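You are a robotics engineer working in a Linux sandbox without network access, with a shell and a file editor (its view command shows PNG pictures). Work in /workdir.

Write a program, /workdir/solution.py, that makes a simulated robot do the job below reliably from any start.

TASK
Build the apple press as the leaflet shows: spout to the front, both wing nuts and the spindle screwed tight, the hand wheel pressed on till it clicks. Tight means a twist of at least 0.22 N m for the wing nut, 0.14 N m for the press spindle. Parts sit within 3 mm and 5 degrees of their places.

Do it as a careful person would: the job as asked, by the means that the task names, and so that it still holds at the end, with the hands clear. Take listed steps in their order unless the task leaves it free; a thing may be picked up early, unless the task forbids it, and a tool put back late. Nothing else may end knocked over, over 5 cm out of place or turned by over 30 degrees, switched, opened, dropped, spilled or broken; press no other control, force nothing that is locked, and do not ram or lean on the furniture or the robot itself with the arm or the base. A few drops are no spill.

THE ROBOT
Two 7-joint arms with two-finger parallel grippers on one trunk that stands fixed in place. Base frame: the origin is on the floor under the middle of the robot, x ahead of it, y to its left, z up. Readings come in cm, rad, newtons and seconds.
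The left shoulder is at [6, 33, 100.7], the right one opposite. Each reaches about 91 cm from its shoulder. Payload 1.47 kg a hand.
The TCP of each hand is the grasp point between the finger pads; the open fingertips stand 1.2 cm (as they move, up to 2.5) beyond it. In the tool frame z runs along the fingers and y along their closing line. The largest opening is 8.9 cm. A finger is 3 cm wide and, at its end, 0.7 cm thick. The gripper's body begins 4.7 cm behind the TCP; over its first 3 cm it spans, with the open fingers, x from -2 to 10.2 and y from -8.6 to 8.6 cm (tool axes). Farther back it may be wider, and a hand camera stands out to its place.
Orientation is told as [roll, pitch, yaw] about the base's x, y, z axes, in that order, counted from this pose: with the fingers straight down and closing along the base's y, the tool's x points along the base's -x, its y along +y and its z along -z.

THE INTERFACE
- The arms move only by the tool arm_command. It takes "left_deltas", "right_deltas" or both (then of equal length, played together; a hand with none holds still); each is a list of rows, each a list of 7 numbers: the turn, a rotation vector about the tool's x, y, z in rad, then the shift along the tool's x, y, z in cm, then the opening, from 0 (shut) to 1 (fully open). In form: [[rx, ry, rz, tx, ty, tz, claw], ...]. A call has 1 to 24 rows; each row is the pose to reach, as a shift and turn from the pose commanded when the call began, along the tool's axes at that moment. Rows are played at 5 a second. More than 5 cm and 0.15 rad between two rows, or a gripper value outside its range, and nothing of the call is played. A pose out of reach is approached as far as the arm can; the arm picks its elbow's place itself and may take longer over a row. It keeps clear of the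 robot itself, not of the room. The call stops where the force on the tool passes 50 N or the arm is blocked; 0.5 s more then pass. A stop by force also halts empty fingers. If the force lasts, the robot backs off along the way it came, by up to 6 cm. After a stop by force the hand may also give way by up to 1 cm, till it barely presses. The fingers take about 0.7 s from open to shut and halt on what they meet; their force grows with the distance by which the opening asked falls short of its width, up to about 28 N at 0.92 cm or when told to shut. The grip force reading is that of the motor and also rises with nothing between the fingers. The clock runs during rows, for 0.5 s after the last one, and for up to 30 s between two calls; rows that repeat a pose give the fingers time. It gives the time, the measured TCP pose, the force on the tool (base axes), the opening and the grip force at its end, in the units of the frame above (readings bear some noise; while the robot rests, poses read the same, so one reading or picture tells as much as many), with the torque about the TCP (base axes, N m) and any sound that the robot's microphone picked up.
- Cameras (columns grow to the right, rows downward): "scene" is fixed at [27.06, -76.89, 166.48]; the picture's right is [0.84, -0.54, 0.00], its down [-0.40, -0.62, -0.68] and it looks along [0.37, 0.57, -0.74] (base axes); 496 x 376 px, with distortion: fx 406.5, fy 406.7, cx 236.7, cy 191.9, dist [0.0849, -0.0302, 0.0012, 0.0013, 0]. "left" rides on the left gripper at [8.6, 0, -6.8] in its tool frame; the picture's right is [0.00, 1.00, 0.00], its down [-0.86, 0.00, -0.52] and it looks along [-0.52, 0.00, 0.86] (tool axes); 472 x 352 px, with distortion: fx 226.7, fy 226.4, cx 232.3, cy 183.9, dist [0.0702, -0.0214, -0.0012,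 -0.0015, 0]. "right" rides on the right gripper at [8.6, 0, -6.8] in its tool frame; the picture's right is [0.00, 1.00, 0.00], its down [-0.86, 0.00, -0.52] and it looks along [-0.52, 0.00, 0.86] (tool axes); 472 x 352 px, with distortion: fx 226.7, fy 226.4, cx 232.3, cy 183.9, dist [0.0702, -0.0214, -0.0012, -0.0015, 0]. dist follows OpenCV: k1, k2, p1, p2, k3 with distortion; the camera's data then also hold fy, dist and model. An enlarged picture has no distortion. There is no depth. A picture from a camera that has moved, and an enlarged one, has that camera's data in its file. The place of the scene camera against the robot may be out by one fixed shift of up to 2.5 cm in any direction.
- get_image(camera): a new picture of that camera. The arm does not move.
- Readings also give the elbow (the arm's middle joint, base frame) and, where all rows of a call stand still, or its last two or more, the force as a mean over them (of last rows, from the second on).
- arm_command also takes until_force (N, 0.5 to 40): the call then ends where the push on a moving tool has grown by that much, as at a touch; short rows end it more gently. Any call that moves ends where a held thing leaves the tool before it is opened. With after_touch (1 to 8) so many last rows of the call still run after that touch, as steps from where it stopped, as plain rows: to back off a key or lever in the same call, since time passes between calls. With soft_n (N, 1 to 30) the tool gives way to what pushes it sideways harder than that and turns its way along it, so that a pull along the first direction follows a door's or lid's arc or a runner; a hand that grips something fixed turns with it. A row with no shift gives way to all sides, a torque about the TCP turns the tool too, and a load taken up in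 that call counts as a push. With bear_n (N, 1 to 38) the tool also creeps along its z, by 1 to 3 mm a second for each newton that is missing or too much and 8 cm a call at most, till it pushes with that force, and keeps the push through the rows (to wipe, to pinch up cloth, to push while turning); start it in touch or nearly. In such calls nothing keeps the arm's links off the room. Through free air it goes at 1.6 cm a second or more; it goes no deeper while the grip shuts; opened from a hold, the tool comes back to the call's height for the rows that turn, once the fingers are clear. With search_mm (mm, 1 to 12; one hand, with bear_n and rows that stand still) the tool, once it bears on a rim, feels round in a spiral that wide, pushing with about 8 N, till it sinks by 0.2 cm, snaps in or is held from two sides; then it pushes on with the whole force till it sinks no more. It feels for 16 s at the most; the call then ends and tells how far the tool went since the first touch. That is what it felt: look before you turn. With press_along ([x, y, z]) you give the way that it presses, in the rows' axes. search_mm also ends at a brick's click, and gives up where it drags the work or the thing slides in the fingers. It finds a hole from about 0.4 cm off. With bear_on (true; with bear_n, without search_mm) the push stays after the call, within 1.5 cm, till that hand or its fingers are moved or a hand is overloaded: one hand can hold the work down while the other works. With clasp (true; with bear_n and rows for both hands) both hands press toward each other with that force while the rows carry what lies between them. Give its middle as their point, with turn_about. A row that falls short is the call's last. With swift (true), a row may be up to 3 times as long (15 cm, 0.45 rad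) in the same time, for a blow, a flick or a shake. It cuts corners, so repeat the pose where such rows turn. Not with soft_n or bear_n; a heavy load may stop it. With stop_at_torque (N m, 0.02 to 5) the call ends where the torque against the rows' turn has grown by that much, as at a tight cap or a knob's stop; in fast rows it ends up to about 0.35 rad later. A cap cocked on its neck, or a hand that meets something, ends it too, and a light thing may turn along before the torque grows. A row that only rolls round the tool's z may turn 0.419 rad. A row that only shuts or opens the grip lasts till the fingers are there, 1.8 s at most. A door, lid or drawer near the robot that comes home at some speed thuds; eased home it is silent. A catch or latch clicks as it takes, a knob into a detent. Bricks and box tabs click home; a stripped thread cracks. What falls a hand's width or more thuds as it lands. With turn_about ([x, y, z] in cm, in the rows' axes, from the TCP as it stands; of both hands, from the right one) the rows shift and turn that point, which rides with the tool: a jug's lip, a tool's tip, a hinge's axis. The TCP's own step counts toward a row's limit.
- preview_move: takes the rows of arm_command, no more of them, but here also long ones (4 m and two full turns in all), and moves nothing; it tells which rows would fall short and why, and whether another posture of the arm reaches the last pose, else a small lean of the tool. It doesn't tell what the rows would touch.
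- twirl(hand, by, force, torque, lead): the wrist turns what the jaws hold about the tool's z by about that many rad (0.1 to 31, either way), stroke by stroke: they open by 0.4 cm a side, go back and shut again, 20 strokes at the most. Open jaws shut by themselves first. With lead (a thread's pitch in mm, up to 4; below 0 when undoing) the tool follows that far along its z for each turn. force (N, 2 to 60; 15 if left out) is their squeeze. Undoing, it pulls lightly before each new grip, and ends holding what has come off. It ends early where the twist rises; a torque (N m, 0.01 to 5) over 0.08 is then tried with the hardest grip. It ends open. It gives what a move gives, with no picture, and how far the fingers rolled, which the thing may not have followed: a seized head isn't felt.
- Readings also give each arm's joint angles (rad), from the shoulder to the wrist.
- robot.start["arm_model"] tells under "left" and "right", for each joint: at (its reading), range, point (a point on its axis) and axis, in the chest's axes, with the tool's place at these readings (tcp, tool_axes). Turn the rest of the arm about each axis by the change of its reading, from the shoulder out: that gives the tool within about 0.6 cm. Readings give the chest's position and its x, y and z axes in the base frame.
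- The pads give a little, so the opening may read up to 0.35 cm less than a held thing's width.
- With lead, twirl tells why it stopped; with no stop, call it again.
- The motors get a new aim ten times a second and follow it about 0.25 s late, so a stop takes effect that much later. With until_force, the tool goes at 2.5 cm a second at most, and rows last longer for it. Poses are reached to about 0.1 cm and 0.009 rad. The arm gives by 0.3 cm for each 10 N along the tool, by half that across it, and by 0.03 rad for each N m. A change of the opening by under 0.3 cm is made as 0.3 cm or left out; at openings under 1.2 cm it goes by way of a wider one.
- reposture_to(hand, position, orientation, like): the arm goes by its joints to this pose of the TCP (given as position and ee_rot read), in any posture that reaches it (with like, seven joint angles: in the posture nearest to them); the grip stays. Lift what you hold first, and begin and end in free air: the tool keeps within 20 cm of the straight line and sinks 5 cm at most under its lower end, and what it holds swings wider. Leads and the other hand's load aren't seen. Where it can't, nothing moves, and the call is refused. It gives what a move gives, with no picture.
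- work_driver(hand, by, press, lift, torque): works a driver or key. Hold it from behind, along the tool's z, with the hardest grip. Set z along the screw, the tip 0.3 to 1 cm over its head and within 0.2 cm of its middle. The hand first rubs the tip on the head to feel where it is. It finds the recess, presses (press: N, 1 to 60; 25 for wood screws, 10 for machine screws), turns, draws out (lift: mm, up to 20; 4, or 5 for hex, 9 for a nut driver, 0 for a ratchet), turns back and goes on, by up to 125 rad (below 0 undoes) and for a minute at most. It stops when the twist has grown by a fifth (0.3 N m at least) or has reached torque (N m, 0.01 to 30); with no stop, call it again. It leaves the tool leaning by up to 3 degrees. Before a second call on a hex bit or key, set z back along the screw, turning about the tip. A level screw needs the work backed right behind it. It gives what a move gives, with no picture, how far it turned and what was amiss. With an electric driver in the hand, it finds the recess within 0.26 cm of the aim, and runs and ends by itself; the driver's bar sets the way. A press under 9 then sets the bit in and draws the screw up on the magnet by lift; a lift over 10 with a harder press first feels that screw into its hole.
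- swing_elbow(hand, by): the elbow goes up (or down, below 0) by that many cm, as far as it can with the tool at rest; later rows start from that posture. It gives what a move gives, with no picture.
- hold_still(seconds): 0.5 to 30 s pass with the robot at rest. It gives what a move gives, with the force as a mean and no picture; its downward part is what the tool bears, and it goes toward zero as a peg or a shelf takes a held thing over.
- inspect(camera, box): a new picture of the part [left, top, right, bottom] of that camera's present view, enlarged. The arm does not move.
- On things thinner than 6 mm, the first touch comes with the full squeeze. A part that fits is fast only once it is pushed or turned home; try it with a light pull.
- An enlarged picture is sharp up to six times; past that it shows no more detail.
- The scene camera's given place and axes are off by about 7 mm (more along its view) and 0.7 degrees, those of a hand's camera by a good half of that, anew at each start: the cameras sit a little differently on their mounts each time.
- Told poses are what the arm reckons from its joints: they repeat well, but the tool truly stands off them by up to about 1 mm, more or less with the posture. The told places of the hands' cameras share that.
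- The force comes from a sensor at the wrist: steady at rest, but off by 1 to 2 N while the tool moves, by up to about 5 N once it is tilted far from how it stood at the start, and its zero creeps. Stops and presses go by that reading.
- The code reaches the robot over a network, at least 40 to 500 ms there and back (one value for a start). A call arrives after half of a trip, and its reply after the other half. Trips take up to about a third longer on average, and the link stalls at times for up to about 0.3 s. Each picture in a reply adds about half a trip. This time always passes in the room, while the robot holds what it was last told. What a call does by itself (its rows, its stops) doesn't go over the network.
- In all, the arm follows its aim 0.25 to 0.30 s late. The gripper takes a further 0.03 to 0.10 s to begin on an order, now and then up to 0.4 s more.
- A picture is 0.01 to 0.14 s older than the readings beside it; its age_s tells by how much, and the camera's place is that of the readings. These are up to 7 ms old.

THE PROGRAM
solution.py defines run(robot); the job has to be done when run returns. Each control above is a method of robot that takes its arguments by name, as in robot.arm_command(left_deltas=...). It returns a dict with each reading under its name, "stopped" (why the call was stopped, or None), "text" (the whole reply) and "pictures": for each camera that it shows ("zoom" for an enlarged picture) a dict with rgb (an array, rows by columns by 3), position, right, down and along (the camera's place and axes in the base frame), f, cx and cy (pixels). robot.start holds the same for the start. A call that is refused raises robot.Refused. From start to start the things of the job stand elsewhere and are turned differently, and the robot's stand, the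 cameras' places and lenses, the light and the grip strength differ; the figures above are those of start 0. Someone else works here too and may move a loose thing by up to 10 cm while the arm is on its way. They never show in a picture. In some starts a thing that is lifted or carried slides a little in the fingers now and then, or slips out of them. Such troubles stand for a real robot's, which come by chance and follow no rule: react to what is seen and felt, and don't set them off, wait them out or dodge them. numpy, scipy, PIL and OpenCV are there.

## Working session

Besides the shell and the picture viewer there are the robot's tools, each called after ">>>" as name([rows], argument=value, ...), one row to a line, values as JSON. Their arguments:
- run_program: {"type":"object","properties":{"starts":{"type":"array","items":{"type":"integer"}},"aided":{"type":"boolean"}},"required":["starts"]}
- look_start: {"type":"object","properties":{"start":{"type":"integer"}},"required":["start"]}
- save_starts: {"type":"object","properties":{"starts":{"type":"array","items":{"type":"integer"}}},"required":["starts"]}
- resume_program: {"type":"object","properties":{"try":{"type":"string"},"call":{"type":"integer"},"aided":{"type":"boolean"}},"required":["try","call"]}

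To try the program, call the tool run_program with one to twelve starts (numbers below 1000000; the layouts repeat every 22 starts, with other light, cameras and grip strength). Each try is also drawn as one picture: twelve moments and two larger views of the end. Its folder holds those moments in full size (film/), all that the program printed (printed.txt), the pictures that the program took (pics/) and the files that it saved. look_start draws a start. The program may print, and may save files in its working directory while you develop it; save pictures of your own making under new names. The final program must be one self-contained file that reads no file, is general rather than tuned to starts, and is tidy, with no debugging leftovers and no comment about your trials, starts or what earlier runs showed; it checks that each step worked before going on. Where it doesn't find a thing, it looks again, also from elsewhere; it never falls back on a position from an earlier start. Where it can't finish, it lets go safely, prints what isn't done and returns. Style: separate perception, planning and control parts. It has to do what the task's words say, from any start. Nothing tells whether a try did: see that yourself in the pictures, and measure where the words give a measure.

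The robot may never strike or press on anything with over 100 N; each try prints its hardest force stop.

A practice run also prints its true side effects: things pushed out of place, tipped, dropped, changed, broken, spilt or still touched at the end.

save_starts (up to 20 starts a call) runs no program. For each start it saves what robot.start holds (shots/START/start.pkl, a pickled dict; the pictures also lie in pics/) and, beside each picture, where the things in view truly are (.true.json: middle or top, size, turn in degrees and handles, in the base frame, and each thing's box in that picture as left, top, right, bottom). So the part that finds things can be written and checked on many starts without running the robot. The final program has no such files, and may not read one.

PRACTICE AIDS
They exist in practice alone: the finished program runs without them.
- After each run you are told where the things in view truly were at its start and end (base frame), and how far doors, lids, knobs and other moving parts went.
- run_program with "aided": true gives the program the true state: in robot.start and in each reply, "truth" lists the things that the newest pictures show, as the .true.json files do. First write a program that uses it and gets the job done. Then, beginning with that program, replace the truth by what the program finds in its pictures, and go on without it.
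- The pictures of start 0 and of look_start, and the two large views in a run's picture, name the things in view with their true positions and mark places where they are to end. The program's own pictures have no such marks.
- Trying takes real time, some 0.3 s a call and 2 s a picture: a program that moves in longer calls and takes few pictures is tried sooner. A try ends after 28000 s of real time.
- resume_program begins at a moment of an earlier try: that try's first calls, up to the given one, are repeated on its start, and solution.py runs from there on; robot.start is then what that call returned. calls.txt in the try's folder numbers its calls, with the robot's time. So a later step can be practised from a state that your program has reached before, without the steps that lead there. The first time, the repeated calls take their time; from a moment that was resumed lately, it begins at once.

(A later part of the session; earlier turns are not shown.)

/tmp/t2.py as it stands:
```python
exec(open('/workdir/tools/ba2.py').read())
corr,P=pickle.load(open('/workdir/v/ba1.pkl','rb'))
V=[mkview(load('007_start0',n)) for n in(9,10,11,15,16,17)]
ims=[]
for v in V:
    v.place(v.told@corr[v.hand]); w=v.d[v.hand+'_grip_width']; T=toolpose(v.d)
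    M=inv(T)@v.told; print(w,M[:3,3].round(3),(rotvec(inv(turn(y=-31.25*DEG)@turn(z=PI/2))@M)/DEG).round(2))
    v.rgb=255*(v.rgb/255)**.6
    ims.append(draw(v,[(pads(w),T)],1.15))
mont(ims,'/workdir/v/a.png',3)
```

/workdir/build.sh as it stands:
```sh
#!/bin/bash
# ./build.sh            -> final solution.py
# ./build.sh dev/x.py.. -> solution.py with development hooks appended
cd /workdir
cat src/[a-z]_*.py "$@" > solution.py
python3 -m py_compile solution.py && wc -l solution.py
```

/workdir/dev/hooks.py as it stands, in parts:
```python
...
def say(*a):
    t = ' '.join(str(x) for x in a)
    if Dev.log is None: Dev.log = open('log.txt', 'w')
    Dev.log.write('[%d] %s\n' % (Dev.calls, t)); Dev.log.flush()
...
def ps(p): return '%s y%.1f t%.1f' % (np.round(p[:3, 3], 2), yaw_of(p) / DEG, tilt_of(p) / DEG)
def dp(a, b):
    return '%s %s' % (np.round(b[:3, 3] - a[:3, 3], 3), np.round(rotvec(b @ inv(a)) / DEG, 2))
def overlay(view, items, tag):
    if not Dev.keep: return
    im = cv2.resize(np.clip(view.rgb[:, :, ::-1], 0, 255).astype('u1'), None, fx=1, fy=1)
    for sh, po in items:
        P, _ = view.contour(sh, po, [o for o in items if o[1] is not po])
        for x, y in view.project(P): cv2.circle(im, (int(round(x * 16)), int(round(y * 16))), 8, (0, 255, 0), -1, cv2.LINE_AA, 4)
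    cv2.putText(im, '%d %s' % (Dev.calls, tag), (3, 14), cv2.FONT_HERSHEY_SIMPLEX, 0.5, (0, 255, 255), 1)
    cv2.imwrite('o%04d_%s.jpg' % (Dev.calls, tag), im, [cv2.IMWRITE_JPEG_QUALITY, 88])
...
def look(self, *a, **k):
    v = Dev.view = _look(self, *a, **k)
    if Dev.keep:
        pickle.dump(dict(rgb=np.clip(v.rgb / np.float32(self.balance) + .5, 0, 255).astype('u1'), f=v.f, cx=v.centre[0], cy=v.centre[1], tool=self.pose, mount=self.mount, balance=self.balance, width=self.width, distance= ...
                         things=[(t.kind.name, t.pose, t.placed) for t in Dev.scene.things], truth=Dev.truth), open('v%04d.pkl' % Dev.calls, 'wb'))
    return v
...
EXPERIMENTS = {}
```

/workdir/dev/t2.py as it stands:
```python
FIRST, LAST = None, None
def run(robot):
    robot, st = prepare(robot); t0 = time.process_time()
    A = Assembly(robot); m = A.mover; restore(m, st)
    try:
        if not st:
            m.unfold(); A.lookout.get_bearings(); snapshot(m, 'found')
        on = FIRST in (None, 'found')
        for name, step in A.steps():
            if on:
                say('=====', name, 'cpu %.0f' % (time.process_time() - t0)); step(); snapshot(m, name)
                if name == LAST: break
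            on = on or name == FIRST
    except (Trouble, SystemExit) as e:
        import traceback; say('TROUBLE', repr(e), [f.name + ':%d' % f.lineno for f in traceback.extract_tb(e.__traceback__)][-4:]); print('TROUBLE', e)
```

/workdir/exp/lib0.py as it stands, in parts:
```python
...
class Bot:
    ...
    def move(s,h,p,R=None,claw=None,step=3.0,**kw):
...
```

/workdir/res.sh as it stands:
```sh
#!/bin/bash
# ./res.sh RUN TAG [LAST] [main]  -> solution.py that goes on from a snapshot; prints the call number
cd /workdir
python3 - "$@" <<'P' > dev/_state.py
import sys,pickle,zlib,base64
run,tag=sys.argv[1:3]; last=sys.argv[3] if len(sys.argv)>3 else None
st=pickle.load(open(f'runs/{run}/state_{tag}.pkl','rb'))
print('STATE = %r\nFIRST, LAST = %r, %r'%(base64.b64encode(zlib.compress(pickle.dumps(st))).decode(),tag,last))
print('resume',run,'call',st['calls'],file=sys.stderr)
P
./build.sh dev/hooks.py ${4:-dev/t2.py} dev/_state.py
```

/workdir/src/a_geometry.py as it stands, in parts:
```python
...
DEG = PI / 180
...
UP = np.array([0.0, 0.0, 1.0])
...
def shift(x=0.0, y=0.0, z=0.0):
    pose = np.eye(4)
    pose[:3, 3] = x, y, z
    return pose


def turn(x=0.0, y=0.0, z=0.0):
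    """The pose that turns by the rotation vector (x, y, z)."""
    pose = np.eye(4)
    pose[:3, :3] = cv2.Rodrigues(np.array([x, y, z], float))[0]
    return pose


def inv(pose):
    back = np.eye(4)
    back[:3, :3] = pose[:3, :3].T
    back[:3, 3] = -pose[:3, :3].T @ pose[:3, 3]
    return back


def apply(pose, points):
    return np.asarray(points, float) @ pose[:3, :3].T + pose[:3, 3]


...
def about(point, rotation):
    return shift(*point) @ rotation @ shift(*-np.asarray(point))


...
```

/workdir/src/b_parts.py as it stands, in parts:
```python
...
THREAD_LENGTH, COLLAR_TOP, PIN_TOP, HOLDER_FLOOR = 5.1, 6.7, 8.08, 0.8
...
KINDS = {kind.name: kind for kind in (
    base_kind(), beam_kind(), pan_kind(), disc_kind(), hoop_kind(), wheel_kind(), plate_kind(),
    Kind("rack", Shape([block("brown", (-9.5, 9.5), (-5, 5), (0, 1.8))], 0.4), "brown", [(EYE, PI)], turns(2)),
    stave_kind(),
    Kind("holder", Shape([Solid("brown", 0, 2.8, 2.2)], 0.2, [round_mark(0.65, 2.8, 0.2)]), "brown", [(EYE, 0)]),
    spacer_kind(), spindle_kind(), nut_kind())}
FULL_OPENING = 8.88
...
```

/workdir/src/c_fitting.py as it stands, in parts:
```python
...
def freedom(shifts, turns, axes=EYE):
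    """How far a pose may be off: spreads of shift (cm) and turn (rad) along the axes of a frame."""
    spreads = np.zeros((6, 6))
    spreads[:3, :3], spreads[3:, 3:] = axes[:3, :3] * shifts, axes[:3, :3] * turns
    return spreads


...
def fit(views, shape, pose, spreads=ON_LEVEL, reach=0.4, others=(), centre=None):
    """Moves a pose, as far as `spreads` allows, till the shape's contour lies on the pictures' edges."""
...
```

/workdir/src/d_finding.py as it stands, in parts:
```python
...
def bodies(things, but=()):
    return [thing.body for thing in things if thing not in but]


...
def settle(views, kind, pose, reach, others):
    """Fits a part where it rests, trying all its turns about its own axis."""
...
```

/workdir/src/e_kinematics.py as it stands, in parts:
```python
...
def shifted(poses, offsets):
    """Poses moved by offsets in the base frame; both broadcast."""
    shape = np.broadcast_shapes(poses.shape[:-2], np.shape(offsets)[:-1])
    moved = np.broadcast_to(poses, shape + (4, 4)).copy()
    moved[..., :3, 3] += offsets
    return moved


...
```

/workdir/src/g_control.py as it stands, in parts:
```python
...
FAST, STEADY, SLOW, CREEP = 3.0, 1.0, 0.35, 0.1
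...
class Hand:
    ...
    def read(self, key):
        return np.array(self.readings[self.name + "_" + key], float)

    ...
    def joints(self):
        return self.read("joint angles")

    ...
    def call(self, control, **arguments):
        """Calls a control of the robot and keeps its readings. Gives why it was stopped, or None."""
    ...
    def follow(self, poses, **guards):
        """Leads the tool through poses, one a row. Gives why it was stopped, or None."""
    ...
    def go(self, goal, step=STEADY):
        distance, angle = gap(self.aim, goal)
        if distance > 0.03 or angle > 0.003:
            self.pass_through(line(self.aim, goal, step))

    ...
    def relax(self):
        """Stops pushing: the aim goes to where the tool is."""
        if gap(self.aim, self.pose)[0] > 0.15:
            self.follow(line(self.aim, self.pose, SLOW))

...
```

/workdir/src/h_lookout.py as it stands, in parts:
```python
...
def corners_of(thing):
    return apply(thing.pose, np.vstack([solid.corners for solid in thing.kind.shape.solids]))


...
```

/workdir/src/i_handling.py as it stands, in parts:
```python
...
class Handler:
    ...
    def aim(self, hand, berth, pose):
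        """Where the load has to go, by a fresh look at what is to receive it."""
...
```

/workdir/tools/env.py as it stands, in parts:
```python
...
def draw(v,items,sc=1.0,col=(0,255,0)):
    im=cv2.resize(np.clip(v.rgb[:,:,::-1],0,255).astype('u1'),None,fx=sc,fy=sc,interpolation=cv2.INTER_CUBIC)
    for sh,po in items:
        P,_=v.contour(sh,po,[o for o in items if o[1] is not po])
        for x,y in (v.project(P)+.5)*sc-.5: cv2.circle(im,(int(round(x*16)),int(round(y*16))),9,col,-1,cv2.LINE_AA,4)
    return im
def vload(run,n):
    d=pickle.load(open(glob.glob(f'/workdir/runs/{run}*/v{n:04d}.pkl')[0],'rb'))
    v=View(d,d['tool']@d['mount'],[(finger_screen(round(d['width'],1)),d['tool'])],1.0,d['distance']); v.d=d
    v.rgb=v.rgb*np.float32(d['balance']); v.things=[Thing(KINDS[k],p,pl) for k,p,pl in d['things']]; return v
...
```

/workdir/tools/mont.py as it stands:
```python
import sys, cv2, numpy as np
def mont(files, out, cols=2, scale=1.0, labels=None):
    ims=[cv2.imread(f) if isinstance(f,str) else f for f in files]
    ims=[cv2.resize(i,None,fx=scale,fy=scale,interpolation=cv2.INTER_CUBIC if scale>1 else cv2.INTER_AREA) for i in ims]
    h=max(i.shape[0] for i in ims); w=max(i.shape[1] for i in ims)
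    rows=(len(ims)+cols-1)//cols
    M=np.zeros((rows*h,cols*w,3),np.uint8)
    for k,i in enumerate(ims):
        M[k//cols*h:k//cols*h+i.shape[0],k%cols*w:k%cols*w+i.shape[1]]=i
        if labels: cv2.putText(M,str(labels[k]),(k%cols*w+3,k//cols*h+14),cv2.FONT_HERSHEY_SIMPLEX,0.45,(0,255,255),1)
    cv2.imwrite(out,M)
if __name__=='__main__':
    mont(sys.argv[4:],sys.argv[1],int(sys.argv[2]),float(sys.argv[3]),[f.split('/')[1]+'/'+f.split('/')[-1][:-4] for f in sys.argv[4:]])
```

>>> resume_program(try="017_start4", call=517, aided=true)

```text
start 4: the program ran to its end; ended at 1552 s after 30 calls; force stops 0; side effects: none; picture: runs/019_start4/film.png
truly, at the start (base frame, cm): apple press base middle [72.5, -18.5, 82.9], turned 0.0 degrees; juice pan middle [82.3, 7.8, 75.2], turned -96.0 degrees; basket disc middle [79.3, -40.0, 75.6], turned -84.0 degrees; basket stave middle [57.0, 19.8, 78.3], turned -97.0 degrees; basket stave middle [56.5, 15.2, 78.3], turned -97.0 degrees; basket stave middle [55.9, 10.6, 78.3], turned -97.0 degrees; basket stave middle [55.4, 6.1, 78.3], turned -97.0 degrees; basket stave middle [63.4, 19.0, 78.3], turned -97.0 degrees; basket stave middle [62.8, 14.4, 78.3], turned -97.0 degrees; basket stave middle [62.3, 9.9, 78.3], turned -97.0 degrees; basket stave middle [61.7, 5.3, 78.3], turned -97.0 degrees; basket hoop middle [79.2, -60.4, 74.8], turned -108.0 degrees; pressing plate middle [73.3, 29.3, 77.1], turned 94.0 degrees; cross beam middle [52.8, -21.8, 75.6], turned -91.0 degrees; brass spacer middle [61.7, -39.5, 76.0], turned 14.0 degrees; brass spacer middle [65.0, -69.5, 76.0], turned -24.0 degrees
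truly, at the end (base frame, cm): apple press base middle [64.8, -18.6, 82.9], turned -52.0 degrees; juice pan middle [63.7, -19.6, 76.5], turned -51.0 degrees; basket disc middle [65.0, -18.6, 77.3], turned -51.0 degrees; basket stave middle [68.1, -22.4, 80.0], turned -141.0 degrees; basket stave middle [69.9, -19.1, 80.0], turned -96.0 degrees; basket stave middle [60.1, -18.1, 80.0], turned 84.0 degrees; basket stave middle [68.8, -15.5, 80.0], turned 129.0 degrees; basket stave middle [65.5, -13.7, 80.0], turned 174.0 degrees; basket stave middle [61.9, -14.8, 80.0], turned -140.0 degrees; basket stave middle [64.5, -23.4, 80.0], turned 174.0 degrees; basket stave middle [61.3, -21.7, 80.0], turned 129.0 degrees; basket hoop middle [65.1, -18.6, 83.2], turned 174.0 degrees; pressing plate middle [65.1, -18.7, 82.0], turned 57.0 degrees; cross beam middle [64.8, -18.7, 89.1], turned -52.0 degrees; brass spacer middle [71.5, -27.1, 85.5], turned 21.0 degrees; brass spacer middle [58.2, -10.1, 85.5], turned 30.0 degrees
TROUBLE the right hand did not arrive: stopped in row 5 (right hand): the held thing left the tool; the commanded pose is now the measured one
```

```bash
cd /workdir; W=500 ./lg 019_start4 | tail -22; ./fl 019_start4 530 550; ls runs/019_start4/*.jpg
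```

```text
[517] ===== nut-1 cpu 0
[523] refit nut sup 0.05 n287 [-0.008 -0.017 0.] [0. 0. 0.36] 
[523] LOST the nut is not where it was
[531] refit nut sup 0.89 n288 [0.012 0.026 0.] [-0. -0. -0.88] 
[536] grasp nut sup 0.92 n278 tool-frame [-0.026 0.004 -0.] [-0.01 -0.02 0.] w 4.56 
[540] grasp nut sup 0.91 n278 tool-frame [-0.001 -0. 0.] [-0. 0.01 -0.] w 4.56 
[541] refit base sup 0.72 n256 [-0.006 0.033 0.006] [0. 0. -0.02] err [0.04 -0.03 0.1] yaw 0.2 
[543] {'until_force': 4} -> stopped in row 11 (right hand): TOUCH
[543] touch [0.001 0.017 -0.236] [-0.09 0.1 -0.24] w 4.56 [1. -0.3 -0.2] [0.06 0.14 0.02] j7 -0.15
[543] relaxed [0.001 0.017 -0.236] [-0.09 0.1 -0.24] w 4.56 [1. -0.3 -0.2] [0.06 0.14 0.02] j7 -0.15
[545] twirl {'hand': 'right', 'by': 12.56, 'lead': 1.25, 'torque': 0.3} -> fingers rolled: 6.562 | strokes: 4 | stopped: the grip shut on nothing
[545] twirl [-0.041 0.031 -0.246] [-0.02 0. 32.47] w 0.39 [-1.1 0.5 0.2] [-0.01 0.07 0.05] j7 -0.72
[546] {'stopped': 'the grip shut on nothing', 't': 1549.1, '1.03 times; it has an f, cx and cy of its own': '', 'arm_model': {'left': {'at': [0.67963, -0.27594, -0.25552, 2.18445, -0.07365, 1.22505, -2.68432], 'range': [[-3.05433, 3.05433], [-2.02458, 2.05949], [-3.05433, 3.05433], [-0.05236, 3.15905], [-3.05433, 3.05433], [-1.65806, 3.10669], [-3.05433, 3.05433]], 'point': [[6.0, 33.0, 0.0], [6.0, 33.0, 0.0], [-0.21, 38.02, 28.19], [4.43, 35.98, 29.58], [35.93, 21.07, 25.25], [35.93, 21.07, 25.
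[547] {} -> stopped in row 5 (right hand): the held thing left the tool; the commanded pose is now the measured one
[547] NOT ARRIVED right [58.47 -10.06 98.79] y69.6 t179.8 [0.02 0.04 0.98] [-0.11 0.04 0.11] q0 [0.12 0.379 0.347 1.627 -0.136 1.159 -0.716] q [0.122 0.354 0.353 1.546 -0.124 1.262 -0.723] ik (array([[0.412, 0.336, -0.001, 1.52 , 0.002, 1.284, -0.805]]), array([True]))
[547] TROUBLE Trouble('the right hand did not arrive: stopped in row 5 (right hand): the held thing left the tool; the commanded pose is now the measured one') ['x_screw:2321', 'go:1727', 'pass_through:2286', 'pass_through:1722']
[530] t1470.2 r n6 [0. -0. -0. 0. 0. 4. 0.777] -> [74.59 -41.57 82.05] [0.0 0.002 3.075] w6.86 F[1.0 -0.7 0.6] T[0.13 0.13 0.01] g0.0
[532] t1472.4 r n3 [-0. -0. 0.015 0.01 -0.027 0. 0.777] -> [74.59 -41.57 82.06] [0.0 0.002 3.063] w6.86 F[0.5 -0.6 0.4] T[0.1 0.07 0.0] g0.1
[533] t1476.7 r n17 [0. 0. 0. 0. -0. 5. 0.777] -> [74.56 -41.56 77.05] [0.0 0.002 3.063] w6.86 F[0.5 -0.4 0.5] T[0.08 0.06 0.01] g0.1
[534] t1478.6 r n3 [0. 0. 0. 0. 0. 0. 0.] -> [74.58 -41.57 77.09] [0.0 0.002 3.063] w4.56 F[0.3 -0.3 2.6] T[0.08 0.1 0.01] g27.8
[535] t1480.5 r n5 [0. 0. 0. 0. 0. -1.5 0. ] -> [74.57 -41.61 78.55] [0.0 0.002 3.063] w4.56 F[0.8 -0.3 0.0] T[0.07 0.1 0.01] g27.3
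[537] t1486.5 r n17 [0. 0. 0. -4.62 -0.207 -13.214 0. ] -> [70.03 -40.99 91.72] [0.0 0.002 3.063] w4.56 F[1.0 -0.2 0.0] T[0.06 0.14 0.01] g27.8
[538] t1491.2 r n19 [0.001 0.002 -0.729 -13.892 -29.881 -6.744 0. ] -> [58.57 -10.12 98.51] [0.002 0.0 -2.494] w4.56 F[1.1 -0.4 0.0] T[0.08 0.16 0.01] g27.9
[539] t1492.9 r n4 [0. -0. -0. -0.005 0. 2. 0. ] -> [58.54 -10.13 96.49] [0.002 0.0 -2.496] w4.56 F[0.7 -0.3 0.3] T[0.07 0.1 0.01] g28.0
[542] t1496.7 r n6 [0. -0. 0. 0.017 -0.029 1.094 0. ] -> [58.54 -10.04 95.38] [0.0 0.0 -2.496] w4.56 F[0.8 -0.2 -0.2] T[0.05 0.11 0.02] g27.4
[543] t1499.7 r n24 [-0. 0. 0. -0.005 0. 2.1 0. ] -> [58.54 -10.03 94.78] [0.0 0.0 -2.496] w4.56 F[1.0 -0.3 -0.2] T[0.06 0.14 0.02] g28.2
[545] t1549.1 r twir -> [58.49 -10.02 94.77] [0.0 0.002 -1.925] w0.39 F[-1.1 0.5 0.2] T[-0.01 0.07 0.05] g25.7
[547] t1551.5 r n8 [0. 0. 0. 0.01 0. -5. 0. ] -> [58.47 -10.06 98.79] [0.0 0.004 -1.927] w0.0 F[0.4 -0.1 0.4] T[0.03 0.04 0.01] g22.0
runs/019_start4/o0523_fit_nut.jpg
runs/019_start4/o0531_fit_nut.jpg
runs/019_start4/o0536_held_nut.jpg
runs/019_start4/o0540_held_nut.jpg
runs/019_start4/o0541_fit_base.jpg
runs/019_start4/o0544_scr.jpg
runs/019_start4/o0546_scr.jpg
```

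```bash
cd /workdir; python3 tools/mont.py /tmp/m.jpg 3 1 runs/019_start4/o0540* runs/019_start4/o0544* runs/019_start4/o0546* runs/018_start4/o0546* runs/018_start4/o0548* runs/018_start4/o0550*; grep -n "twirl" runs/019_start4/calls.txt runs/018_start4/calls.txt | cut -c1-300
```

```text
runs/019_start4/calls.txt:545:545 1549.1 s twirl
runs/018_start4/calls.txt:545:545 1519.1 s twirl
runs/018_start4/calls.txt:547:547 1548.9 s twirl
runs/018_start4/calls.txt:549:549 1603.6 s twirl
```

View /tmp/m.jpg

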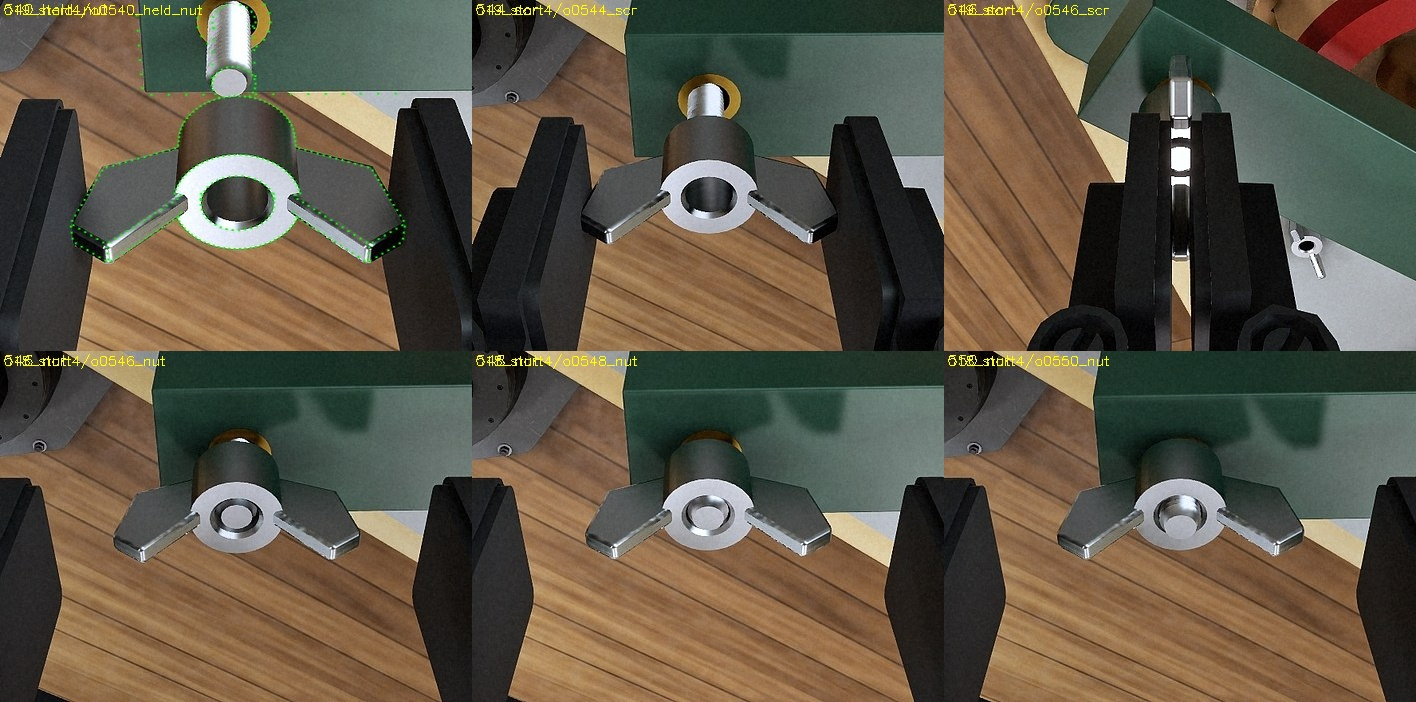

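```bash
cd /workdir; cat > dev/e2.py <<'E'
def x_screw(H, hand, move):
    thing, hold, berth = hand.load, move.leave, move.target
    pose = H.aim(hand, berth, hold.part)
    def st(tag): say(tag, dp(pose, thing.pose), 'w', hand.width, hand.read("ft_force"), hand.read("ft_torque"), 'j7 %.2f' % hand.joints[6])
    tool = pose @ inv(hand.grasp)
    hand.go(shift(z=0.4) @ tool, SLOW)
    for k in range(4):
        z = hand.aim[2, 3] - tool[2, 3]
        hand.follow(shifted(tool, np.arange(z, -2.2, -CREEP)[:, None] * UP), until_force=5); st('touch')
    hand.relax(); st('relaxed')
    overlay(hand.look(corners_of(thing), 2), [], 'scr')
    for k in range(5):
        stopped = hand.call('twirl', hand=hand.name, by=12.56, lead=1.25, torque=0.3 if thing.kind.name == 'nut' else 0.2); hand.aim = hand.pose; st('twirl')
        overlay(hand.look(corners_of(thing), 2), [], 'scr')
        if stopped: break
    say({k: v for k, v in hand.readings.items() if not k.startswith(('left', 'right', 'truth', 'pictures', 'text', 'chest', 'arm_m', '1.'))})
    hand.load = None; hand.claw = hand.width / FULL_OPENING
    hand.go(shift(z=5) @ hand.aim)
    thing.pose = shift(z=-2.0) @ pose
    if thing.kind.name == 'spindle': raise SystemExit
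EXPERIMENTS['nut'] = x_screw
E
cat dev/t2.py dev/e2.py > dev/_m.py; ./res.sh 017_start4 beam nut1 dev/_m.py
```

```text
2328 solution.pyresume 017_start4 call 517
```

>>> resume_program(try="017_start4", call=517, aided=true)

```text
start 4: the program ran to its end; ended at 1900 s after 68 calls; force stops 0; side effects: none; picture: runs/020_start4/film.png
truly, at the start (base frame, cm): apple press base middle [72.5, -18.5, 82.9], turned 0.0 degrees; juice pan middle [82.3, 7.8, 75.2], turned -96.0 degrees; basket disc middle [79.3, -40.0, 75.6], turned -84.0 degrees; basket stave middle [57.0, 19.8, 78.3], turned -97.0 degrees; basket stave middle [56.5, 15.2, 78.3], turned -97.0 degrees; basket stave middle [55.9, 10.6, 78.3], turned -97.0 degrees; basket stave middle [55.4, 6.1, 78.3], turned -97.0 degrees; basket stave middle [63.4, 19.0, 78.3], turned -97.0 degrees; basket stave middle [62.8, 14.4, 78.3], turned -97.0 degrees; basket stave middle [62.3, 9.9, 78.3], turned -97.0 degrees; basket stave middle [61.7, 5.3, 78.3], turned -97.0 degrees; basket hoop middle [79.2, -60.4, 74.8], turned -108.0 degrees; pressing plate middle [73.3, 29.3, 77.1], turned 94.0 degrees; cross beam middle [52.8, -21.8, 75.6], turned -91.0 degrees; brass spacer middle [61.7, -39.5, 76.0], turned 14.0 degrees; brass spacer middle [65.0, -69.5, 76.0], turned -24.0 degrees
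truly, at the end (base frame, cm): apple press base middle [65.0, -18.6, 82.9], turned -53.0 degrees; juice pan middle [63.9, -19.5, 76.5], turned -52.0 degrees; basket disc middle [65.2, -18.6, 77.3], turned -52.0 degrees; basket stave middle [68.3, -22.4, 80.0], turned -142.0 degrees; basket stave middle [70.1, -19.1, 80.0], turned -97.0 degrees; basket stave middle [60.3, -18.0, 80.0], turned 83.0 degrees; basket stave middle [69.1, -15.5, 80.0], turned 128.0 degrees; basket stave middle [65.8, -13.7, 80.0], turned 173.0 degrees; basket stave middle [62.2, -14.7, 80.0], turned -141.0 degrees; basket stave middle [64.7, -23.4, 80.0], turned 173.0 degrees; basket stave middle [61.4, -21.6, 80.0], turned 128.0 degrees; basket hoop middle [65.3, -18.6, 83.2], turned 173.0 degrees; pressing plate middle [65.3, -18.7, 82.0], turned 56.0 degrees; cross beam middle [65.1, -18.7, 89.1], turned -53.0 degrees; brass spacer middle [71.6, -27.2, 85.5], turned 20.0 degrees; brass spacer middle [58.6, -10.0, 85.5], turned 30.0 degrees
```

```bash
cd /workdir; W=400 ./lg 020_start4 541; python3 tools/mont.py /tmp/m.jpg 4 0.75 runs/020_start4/o*scr*
```

```text
[541] refit base sup 0.73 n256 [-0.02 0.063 0.01] [0. 0. -0.01] err [0.02 0. 0.1] yaw 0.2 
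[543] {'until_force': 5} -> stopped in row 22 (right hand): TOUCH
[543] touch [-0.045 0.003 -1.27] [-0.03 0.22 -0.02] w 4.56 [0.5 -0.3 0.4] [0.11 0.12 0.02] j7 -0.15
[544] {'until_force': 5} -> stopped in row 6 (right hand): TOUCH
[544] touch [-0.045 0.003 -1.27] [-0.03 0.22 -0.02] w 4.56 [1.1 -0.2 0.2] [0.12 0.1 0.02] j7 -0.15
[545] {'until_force': 5} -> stopped in row 6 (right hand): TOUCH
[545] touch [-0.045 0.003 -1.27] [-0.03 0.22 -0.02] w 4.56 [1.1 -0.1 0.6] [0.07 0.13 0.02] j7 -0.15
[546] {'until_force': 5} -> stopped in row 6 (right hand): TOUCH
[546] touch [-0.045 0.003 -1.27] [-0.03 0.22 -0.02] w 4.56 [1.1 -0.2 0.4] [0.12 0.08 0.02] j7 -0.15
[546] relaxed [-0.045 0.003 -1.27] [-0.03 0.22 -0.02] w 4.56 [1.1 -0.2 0.4] [0.12 0.08 0.02] j7 -0.15
[548] twirl {'hand': 'right', 'by': 12.56, 'lead': 1.25, 'torque': 0.3} -> fingers rolled: 12.566 | strokes: 6
[548] twirl [-0.109 -0.056 -1.36] [-0.39 0.31 0.61] w 6.71 [0.6 -0.1 -0.6] [0.03 0.07 0.01] j7 -0.18
[550] twirl {'hand': 'right', 'by': 12.56, 'lead': 1.25, 'torque': 0.3} -> fingers rolled: 12.566 | strokes: 6
[550] twirl [-0.01 -0.024 -1.459] [-0.92 0.34 0.5] w 6.71 [0.7 -0.3 0.2] [0.07 0.09 0.01] j7 -0.17
[552] twirl {'hand': 'right', 'by': 12.56, 'lead': 1.25, 'torque': 0.3} -> fingers rolled: 12.566 | strokes: 6
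[552] twirl [-0.049 -0.039 -1.64] [-0.82 0.12 0.79] w 6.71 [0.2 -0.2 0.1] [0.04 0.03 0.01] j7 -0.18
[554] twirl {'hand': 'right', 'by': 12.56, 'lead': 1.25, 'torque': 0.3} -> fingers rolled: 0.349 | strokes: 2 | stopped: the twist at the wrist rose to the torque asked for
[554] twirl [-0.032 -0.022 -1.609] [-0.94 0.08 -21.5] w 6.71 [0.6 -0.2 -0.2] [0.04 0.09 0.] j7 0.19
[555] {'stopped': 'the twist at the wrist rose to the torque asked for', 't': 1681.1, 'stopped in row 22 (right hand)': "the force on the tool changed by as much as was asked; the commanded pose now lies on the row's line, as far along as the tool got", 'stopped in row 6 (right hand)': "the force on the tool changed by as much as was asked; the commanded pose now lies on the row's line, as far alo
[556] SNAPSHOT nut-1
[556] ===== nut1 cpu 11
[560] refit nut sup 0.86 n287 [0.024 -0.001 0.] [0. 0. 1.05] 
[565] grasp nut sup 0.91 n278 tool-frame [-0.007 0.002 -0.] [0. -0. -0.13] w 4.56 
[569] grasp nut sup 0.91 n278 tool-frame [0. 0.001 0.] [-0. 0.01 -0.02] w 4.56 
[570] refit base sup 0.69 n261 [-0.031 -0.001 0.01] [0. 0. 0.06] err [-0.01 0. 0.11] yaw 0.3 
[572] {'until_force': 5} -> stopped in row 19 (right hand): TOUCH
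[572] touch [0.05 -0.049 -1.241] [-0.19 0.06 -0.02] w 4.56 [1.7 -3. 0.4] [-0.01 0.06 0.01] j7 -0.53
[573] {'until_force': 5} -> stopped in row 7 (right hand): TOUCH
[573] touch [0.05 -0.049 -1.241] [-0.19 0.06 -0.02] w 4.56 [1.3 -3.1 0.7] [0.04 0.03 0.01] j7 -0.53
[574] {'until_force': 5} -> stopped in row 6 (right hand): TOUCH
[574] touch [0.05 -0.049 -1.241] [-0.19 0.06 -0.02] w 4.56 [1.5 -2.8 0.9] [0.05 0.09 0.02] j7 -0.53
[575] {'until_force': 5} -> stopped in row 6 (right hand): TOUCH
[575] touch [0.05 -0.049 -1.241] [-0.19 0.06 -0.02] w 4.56 [1.5 -2.6 0.6] [0.03 0.09 0.01] j7 -0.53
[575] relaxed [0.05 -0.049 -1.241] [-0.19 0.06 -0.02] w 4.56 [1.5 -2.6 0.6] [0.03 0.09 0.01] j7 -0.53
[577] twirl {'hand': 'right', 'by': 12.56, 'lead': 1.25, 'torque': 0.3} -> fingers rolled: 12.566 | strokes: 5
[577] twirl [0.115 0.008 -1.46] [0.27 0.67 -179.48] w 6.71 [1.1 -0.8 -0.3] [0.14 0.15 0.01] j7 2.44
[579] twirl {'hand': 'right', 'by': 12.56, 'lead': 1.25, 'torque': 0.3} -> fingers rolled: 12.566 | strokes: 5
[579] twirl [0.099 -0.04 -1.64] [1.25 -0.16 -179.42] w 6.71 [0.4 -0.6 -0.1] [0.11 0.04 0.01] j7 2.44
[581] twirl {'hand': 'right', 'by': 12.56, 'lead': 1.25, 'torque': 0.3} -> fingers rolled: 12.566 | strokes: 5
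[581] twirl [0.114 -0.051 -1.8] [1.4 -0.5 -179.13] w 6.71 [1. -0.3 0.1] [0.07 0.14 0.02] j7 2.44
[583] twirl {'hand': 'right', 'by': 12.56, 'lead': 1.25, 'torque': 0.3} -> fingers rolled: 0.175 | strokes: 2 | stopped: the twist at the wrist rose to the torque asked for
[583] twirl [-0.002 -0.096 -1.751] [0.16 -1.16 -18.3] w 6.71 [0.5 -0.9 0.2] [0.16 0.07 0.02] j7 -0.22
[584] {'stopped': 'the twist at the wrist rose to the torque asked for', 't': 1896.8, 'stopped in row 22 (right hand)': "the force on the tool changed by as much as was asked; the commanded pose now lies on the row's line, as far along as the tool got", 'stopped in row 6 (right hand)': "the force on the tool changed by as much as was asked; the commanded pose now lies on the row's line, as far alo
[585] SNAPSHOT nut1
```

View /tmp/m.jpg

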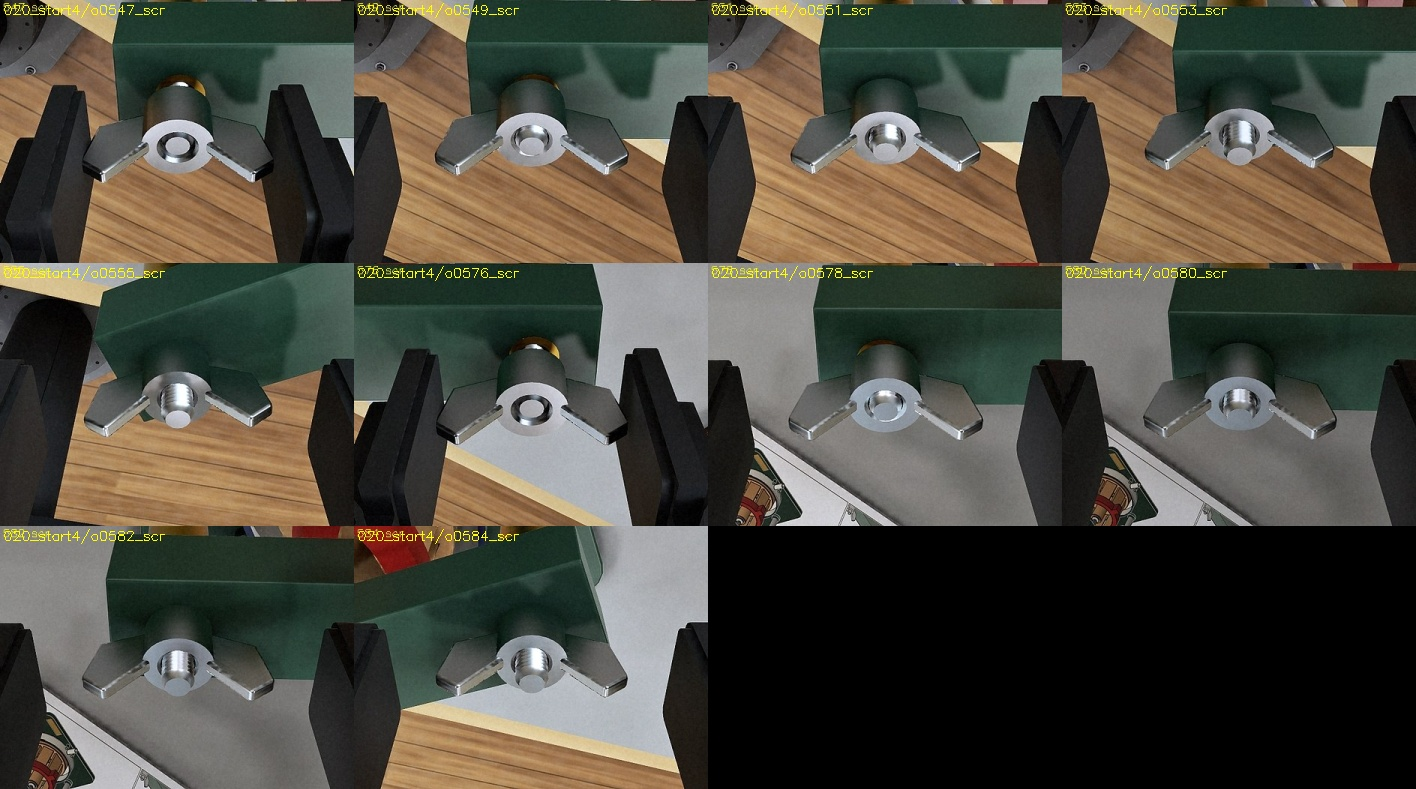

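```bash
cd /workdir
cat > dev/e2.py <<'E'
def x_screw(H, hand, move):
    thing, hold, berth = hand.load, move.leave, move.target
    pose = H.aim(hand, berth, hold.part)
    def st(tag): say(tag, dp(pose, thing.pose), 'w', hand.width, hand.read("ft_force"), hand.read("ft_torque"), 'j7 %.2f' % hand.joints[6])
    tool = pose @ inv(hand.grasp)
    say('grasp', ps(hand.grasp))
    hand.go(shift(z=0.4) @ tool, SLOW)
    for k in range(2):
        z = hand.aim[2, 3] - tool[2, 3]
        hand.follow(shifted(tool, np.arange(z, -5.2, -CREEP)[:, None] * UP), until_force=5); st('touch')
    hand.relax(); st('relaxed')
    overlay(hand.look(corners_of(thing), 2), [], 'scr')
    for k in range(7):
        stopped = hand.call('twirl', hand=hand.name, by=12.56, lead=2.0, torque=0.2); hand.aim = hand.pose; st('twirl')
        v = hand.look(corners_of(thing), 2)
        f = fit([v], thing.kind.shape, thing.pose, freedom((.1, .1, 1), (0, 0, .2)), 0.4, bodies(H.scene.things, [thing]))
        say('seen', dp(pose, f.pose), f.support)
        overlay(v, [(thing.kind.shape, f.pose)], 'scr')
        if stopped: break
    hand.load = None; hand.claw = hand.width / FULL_OPENING
    hand.go(shift(z=5) @ hand.aim)
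    thing.pose = f.pose
EXPERIMENTS['spindle'] = x_screw
E
cat dev/t2.py dev/e2.py > dev/_m.py; ./res.sh 020_start4 nut1 spindle dev/_m.py
```

```text
2330 solution.pyresume 020_start4 call 585
```

>>> resume_program(try="020_start4", call=585, aided=true)

```text
start 4: the program ran to its end; ended at 1971 s after 19 calls; force stops 0; side effects: none; picture: runs/021_start4/film.png
truly, at the start (base frame, cm): apple press base middle [72.5, -18.5, 82.9], turned 0.0 degrees; juice pan middle [82.3, 7.8, 75.2], turned -96.0 degrees; basket disc middle [79.3, -40.0, 75.6], turned -84.0 degrees; basket stave middle [57.0, 19.8, 78.3], turned -97.0 degrees; basket stave middle [56.5, 15.2, 78.3], turned -97.0 degrees; basket stave middle [55.9, 10.6, 78.3], turned -97.0 degrees; basket stave middle [55.4, 6.1, 78.3], turned -97.0 degrees; basket stave middle [63.4, 19.0, 78.3], turned -97.0 degrees; basket stave middle [62.8, 14.4, 78.3], turned -97.0 degrees; basket stave middle [62.3, 9.9, 78.3], turned -97.0 degrees; basket stave middle [61.7, 5.3, 78.3], turned -97.0 degrees; basket hoop middle [79.2, -60.4, 74.8], turned -108.0 degrees; pressing plate middle [73.3, 29.3, 77.1], turned 94.0 degrees; cross beam middle [52.8, -21.8, 75.6], turned -91.0 degrees; brass spacer middle [61.7, -39.5, 76.0], turned 14.0 degrees; brass spacer middle [65.0, -69.5, 76.0], turned -24.0 degrees
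truly, at the end (base frame, cm): apple press base middle [65.0, -18.6, 82.9], turned -53.0 degrees; juice pan middle [63.9, -19.5, 76.5], turned -52.0 degrees; basket disc middle [65.2, -18.6, 77.3], turned -52.0 degrees; basket stave middle [68.3, -22.4, 80.0], turned -142.0 degrees; basket stave middle [70.1, -19.1, 80.0], turned -97.0 degrees; basket stave middle [60.3, -18.0, 80.0], turned 83.0 degrees; basket stave middle [69.1, -15.5, 80.0], turned 128.0 degrees; basket stave middle [65.8, -13.7, 80.0], turned 173.0 degrees; basket stave middle [62.2, -14.7, 80.0], turned -141.0 degrees; basket stave middle [64.7, -23.4, 80.0], turned 173.0 degrees; basket stave middle [61.4, -21.6, 80.0], turned 128.0 degrees; basket hoop middle [65.3, -18.6, 83.2], turned 173.0 degrees; pressing plate middle [65.3, -18.7, 82.0], turned 56.0 degrees; cross beam middle [65.1, -18.7, 89.1], turned -53.0 degrees; brass spacer middle [71.6, -27.2, 85.5], turned 20.0 degrees; brass spacer middle [58.6, -10.0, 85.5], turned 30.0 degrees
TROUBLE no way to move the spindle
```

```bash
cd /workdir; W=300 ./lg 021_start4; python3 tools/mont.py /tmp/m.jpg 4 0.75 runs/021_start4/o*
```

```text
[585] ===== spindle cpu 0
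[588] refit spindle sup 0.48 n178 [0.322 0.071 0.] [-0. 0. -0.32] 
[593] grasp spindle sup 0.57 n60 tool-frame [0.447 -0.069 0.986] [-0. 4.93 0.44] w 0.97 
[597] grasp spindle sup 0.82 n50 tool-frame [-0.596 0.046 0.523] [0.01 7.66 -0.31] w 0.97 
[597] grasp [-8.85 -0.02 3.62] y179.0 t102.7
[599] {'until_force': 5} -> stopped in row 11 (right hand): TOUCH
[599] touch [0.071 -0.066 -0.207] [0.04 -0.14 0.14] w 0.97 [0.9 -1.3 0.6] [0.16 -0.01 -0.02] j7 0.24
[600] {'until_force': 5} -> stopped in row 6 (right hand): TOUCH
[600] touch [0.041 -0.066 -0.207] [0.04 -0.14 0.14] w 0.97 [0.4 -1. 0.7] [0.16 0. -0.02] j7 0.24
[600] relaxed [0.041 -0.066 -0.207] [0.04 -0.14 0.14] w 0.97 [0.4 -1. 0.7] [0.16 0. -0.02] j7 0.24
[602] twirl {'hand': 'right', 'by': 12.56, 'lead': 2.0, 'torque': 0.2} -> fingers rolled: 1.222 | strokes: 2 | stopped: the grip shut on nothing
[602] twirl [10.671 4.173 -1.818] [-15.11 8.42 -77.62] w 0.0 [0.3 -1.3 0.5] [0.2 0.02 -0.02] j7 1.52
[603] seen [10.671 4.173 -1.818] [-15.11 8.42 -77.62] 0.0
[604] TROUBLE Trouble('no way to move the spindle') ['fit_part:2151', 'bring:2103', 'carry:2096', 'routable:1442']
```

View /tmp/m.jpg

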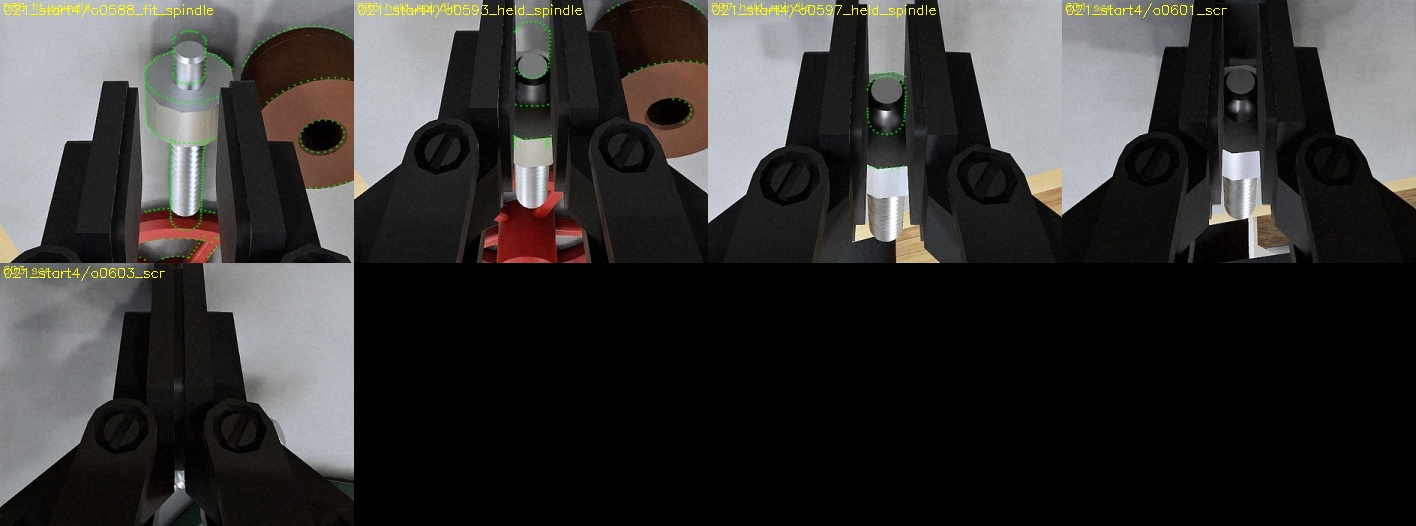

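```bash
cd /workdir; cat tools/env.py; cat > /tmp/a.py <<'E'
import sys; sys.path.insert(0,'tools')
from env import *
v,d=vload('021_start4',588)
K=KINDS['spindle']
P=[p for k,p,_ in d['things'] if k=='spindle'][0]
print(np.round(P,3))
others=[(KINDS[k].shape,p) for k,p,_ in d['things'] if k!='spindle']
ims=[]
for lean in (0,4,7,9,11):
    ax=np.cross(UP,P[:3,2]); 
    c=apply(P,(0,0,THREAD_LENGTH))
    Q=about(c,turn(*(-lean*DEG*ax)))@P
    Q=shift(z=74.08-apply(Q,K.shape.points)[:,2].min())@Q
    f=settle([v],K,Q,0.4,others)
    print(lean,f.support,f.count,np.round(f.pose[:3,3],2), apply(Q,(0,0,0))[2])
    ims.append(draw(v,[(K.shape,f.pose)]))
cv2.imwrite('/tmp/m.jpg',np.hstack([i[:,100:380] for i in ims]))
E
python3 /tmp/a.py
```

```text
import os,sys,glob,json,pickle,time; os.environ['OMP_NUM_THREADS']='1'; os.environ['OPENBLAS_NUM_THREADS']='1'
sys.path.insert(0,'/workdir/tools')
for _f in sorted(glob.glob('/workdir/src/[a-z]_*.py')): exec(compile(open(_f).read(),_f,'exec'))
cv2.setNumThreads(1); np.set_printoptions(suppress=True,linewidth=200,precision=3)
from mont import mont
def load(run,n):
    d=pickle.load(open(glob.glob(f'/workdir/runs/{run}/v{n:03d}.pkl')[0],'rb')); d['pic']=list(d['pictures'].values())[0]; return d
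def toolpose(d):
    h=d['hand']; T=shift(*d[h+'_position']); T[:3,:3]=Rotation.from_euler('xyz',d[h+'_ee_rot']).as_matrix()@np.diag([-1,1,-1]); return T
def truth(s):
    T={}
    for c in('scene','left','right'):
        for t in json.load(open(f'/workdir/shots/{s}/pics/000_{c}.true.json'))['things']: T[(t['name'],tuple(t['centre']))]=t
    out=[]
    for t in T.values():
        n=t['name'].split()[-1]; P=shift(*t['centre'][:2],t['foot_top_z'][0])@turn(z=t['yaw']*DEG)
        out.append((n,P@shift(0,1.6) if n=='pan' else P))
    return out
def draw(v,items,sc=1.0,col=(0,255,0)):
    im=cv2.resize(np.clip(v.rgb[:,:,::-1],0,255).astype('u1'),None,fx=sc,fy=sc,interpolation=cv2.INTER_CUBIC)
    for sh,po in items:
        P,_=v.contour(sh,po,[o for o in items if o[1] is not po])
        for x,y in (v.project(P)+.5)*sc-.5: cv2.circle(im,(int(round(x*16)),int(round(y*16))),9,col,-1,cv2.LINE_AA,4)
    return im
def vload(run,n):
    d=pickle.load(open(glob.glob(f'/workdir/runs/{run}*/v{n:04d}.pkl')[0],'rb'))
    v=View(d,d['tool']@d['mount'],[(finger_screen(round(d['width'],1)),d['tool'])],1.0,d['distance']); v.d=d
    v.rgb=v.rgb*np.float32(d['balance']); v.things=[Thing(KINDS[k],p,pl) for k,p,pl in d['things']]; return v
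def bgr(v,gamma=1.0): return (255*(np.clip(v.rgb[:,:,::-1],0,255)/255)**gamma).astype('u1')Traceback (most recent call last):
  File "/tmp/a.py", line 3, in <module>
    v,d=vload('021_start4',588)
    ^^^
TypeError: cannot unpack non-iterable View object
```

```bash
cd /workdir; sed -i "s/^v,d=vload('021_start4',588)/v=vload('021_start4',588); d=v.d/" /tmp/a.py; python3 /tmp/a.py
```

```text
[[ -0.      0.964   0.267  58.347]
 [ -0.     -0.267   0.964 -56.238]
 [  1.      0.      0.     75.392]
 [  0.      0.      0.      1.   ]]
0 0.3170953678937514 174 [ 58.36 -56.21  75.43] 75.4322961568047
4 0.36941542113136466 170 [ 58.41 -56.18  75.07] 75.07324401523785
7 0.4050489494783126 167 [ 58.45 -56.09  74.8 ] 74.8006826949496
9 0.5267709082855183 174 [ 58.31 -55.92  74.63] 74.63310547073327
11 0.31125105313633 154 [ 58.47 -56.08  74.63] 74.62971122273069
```

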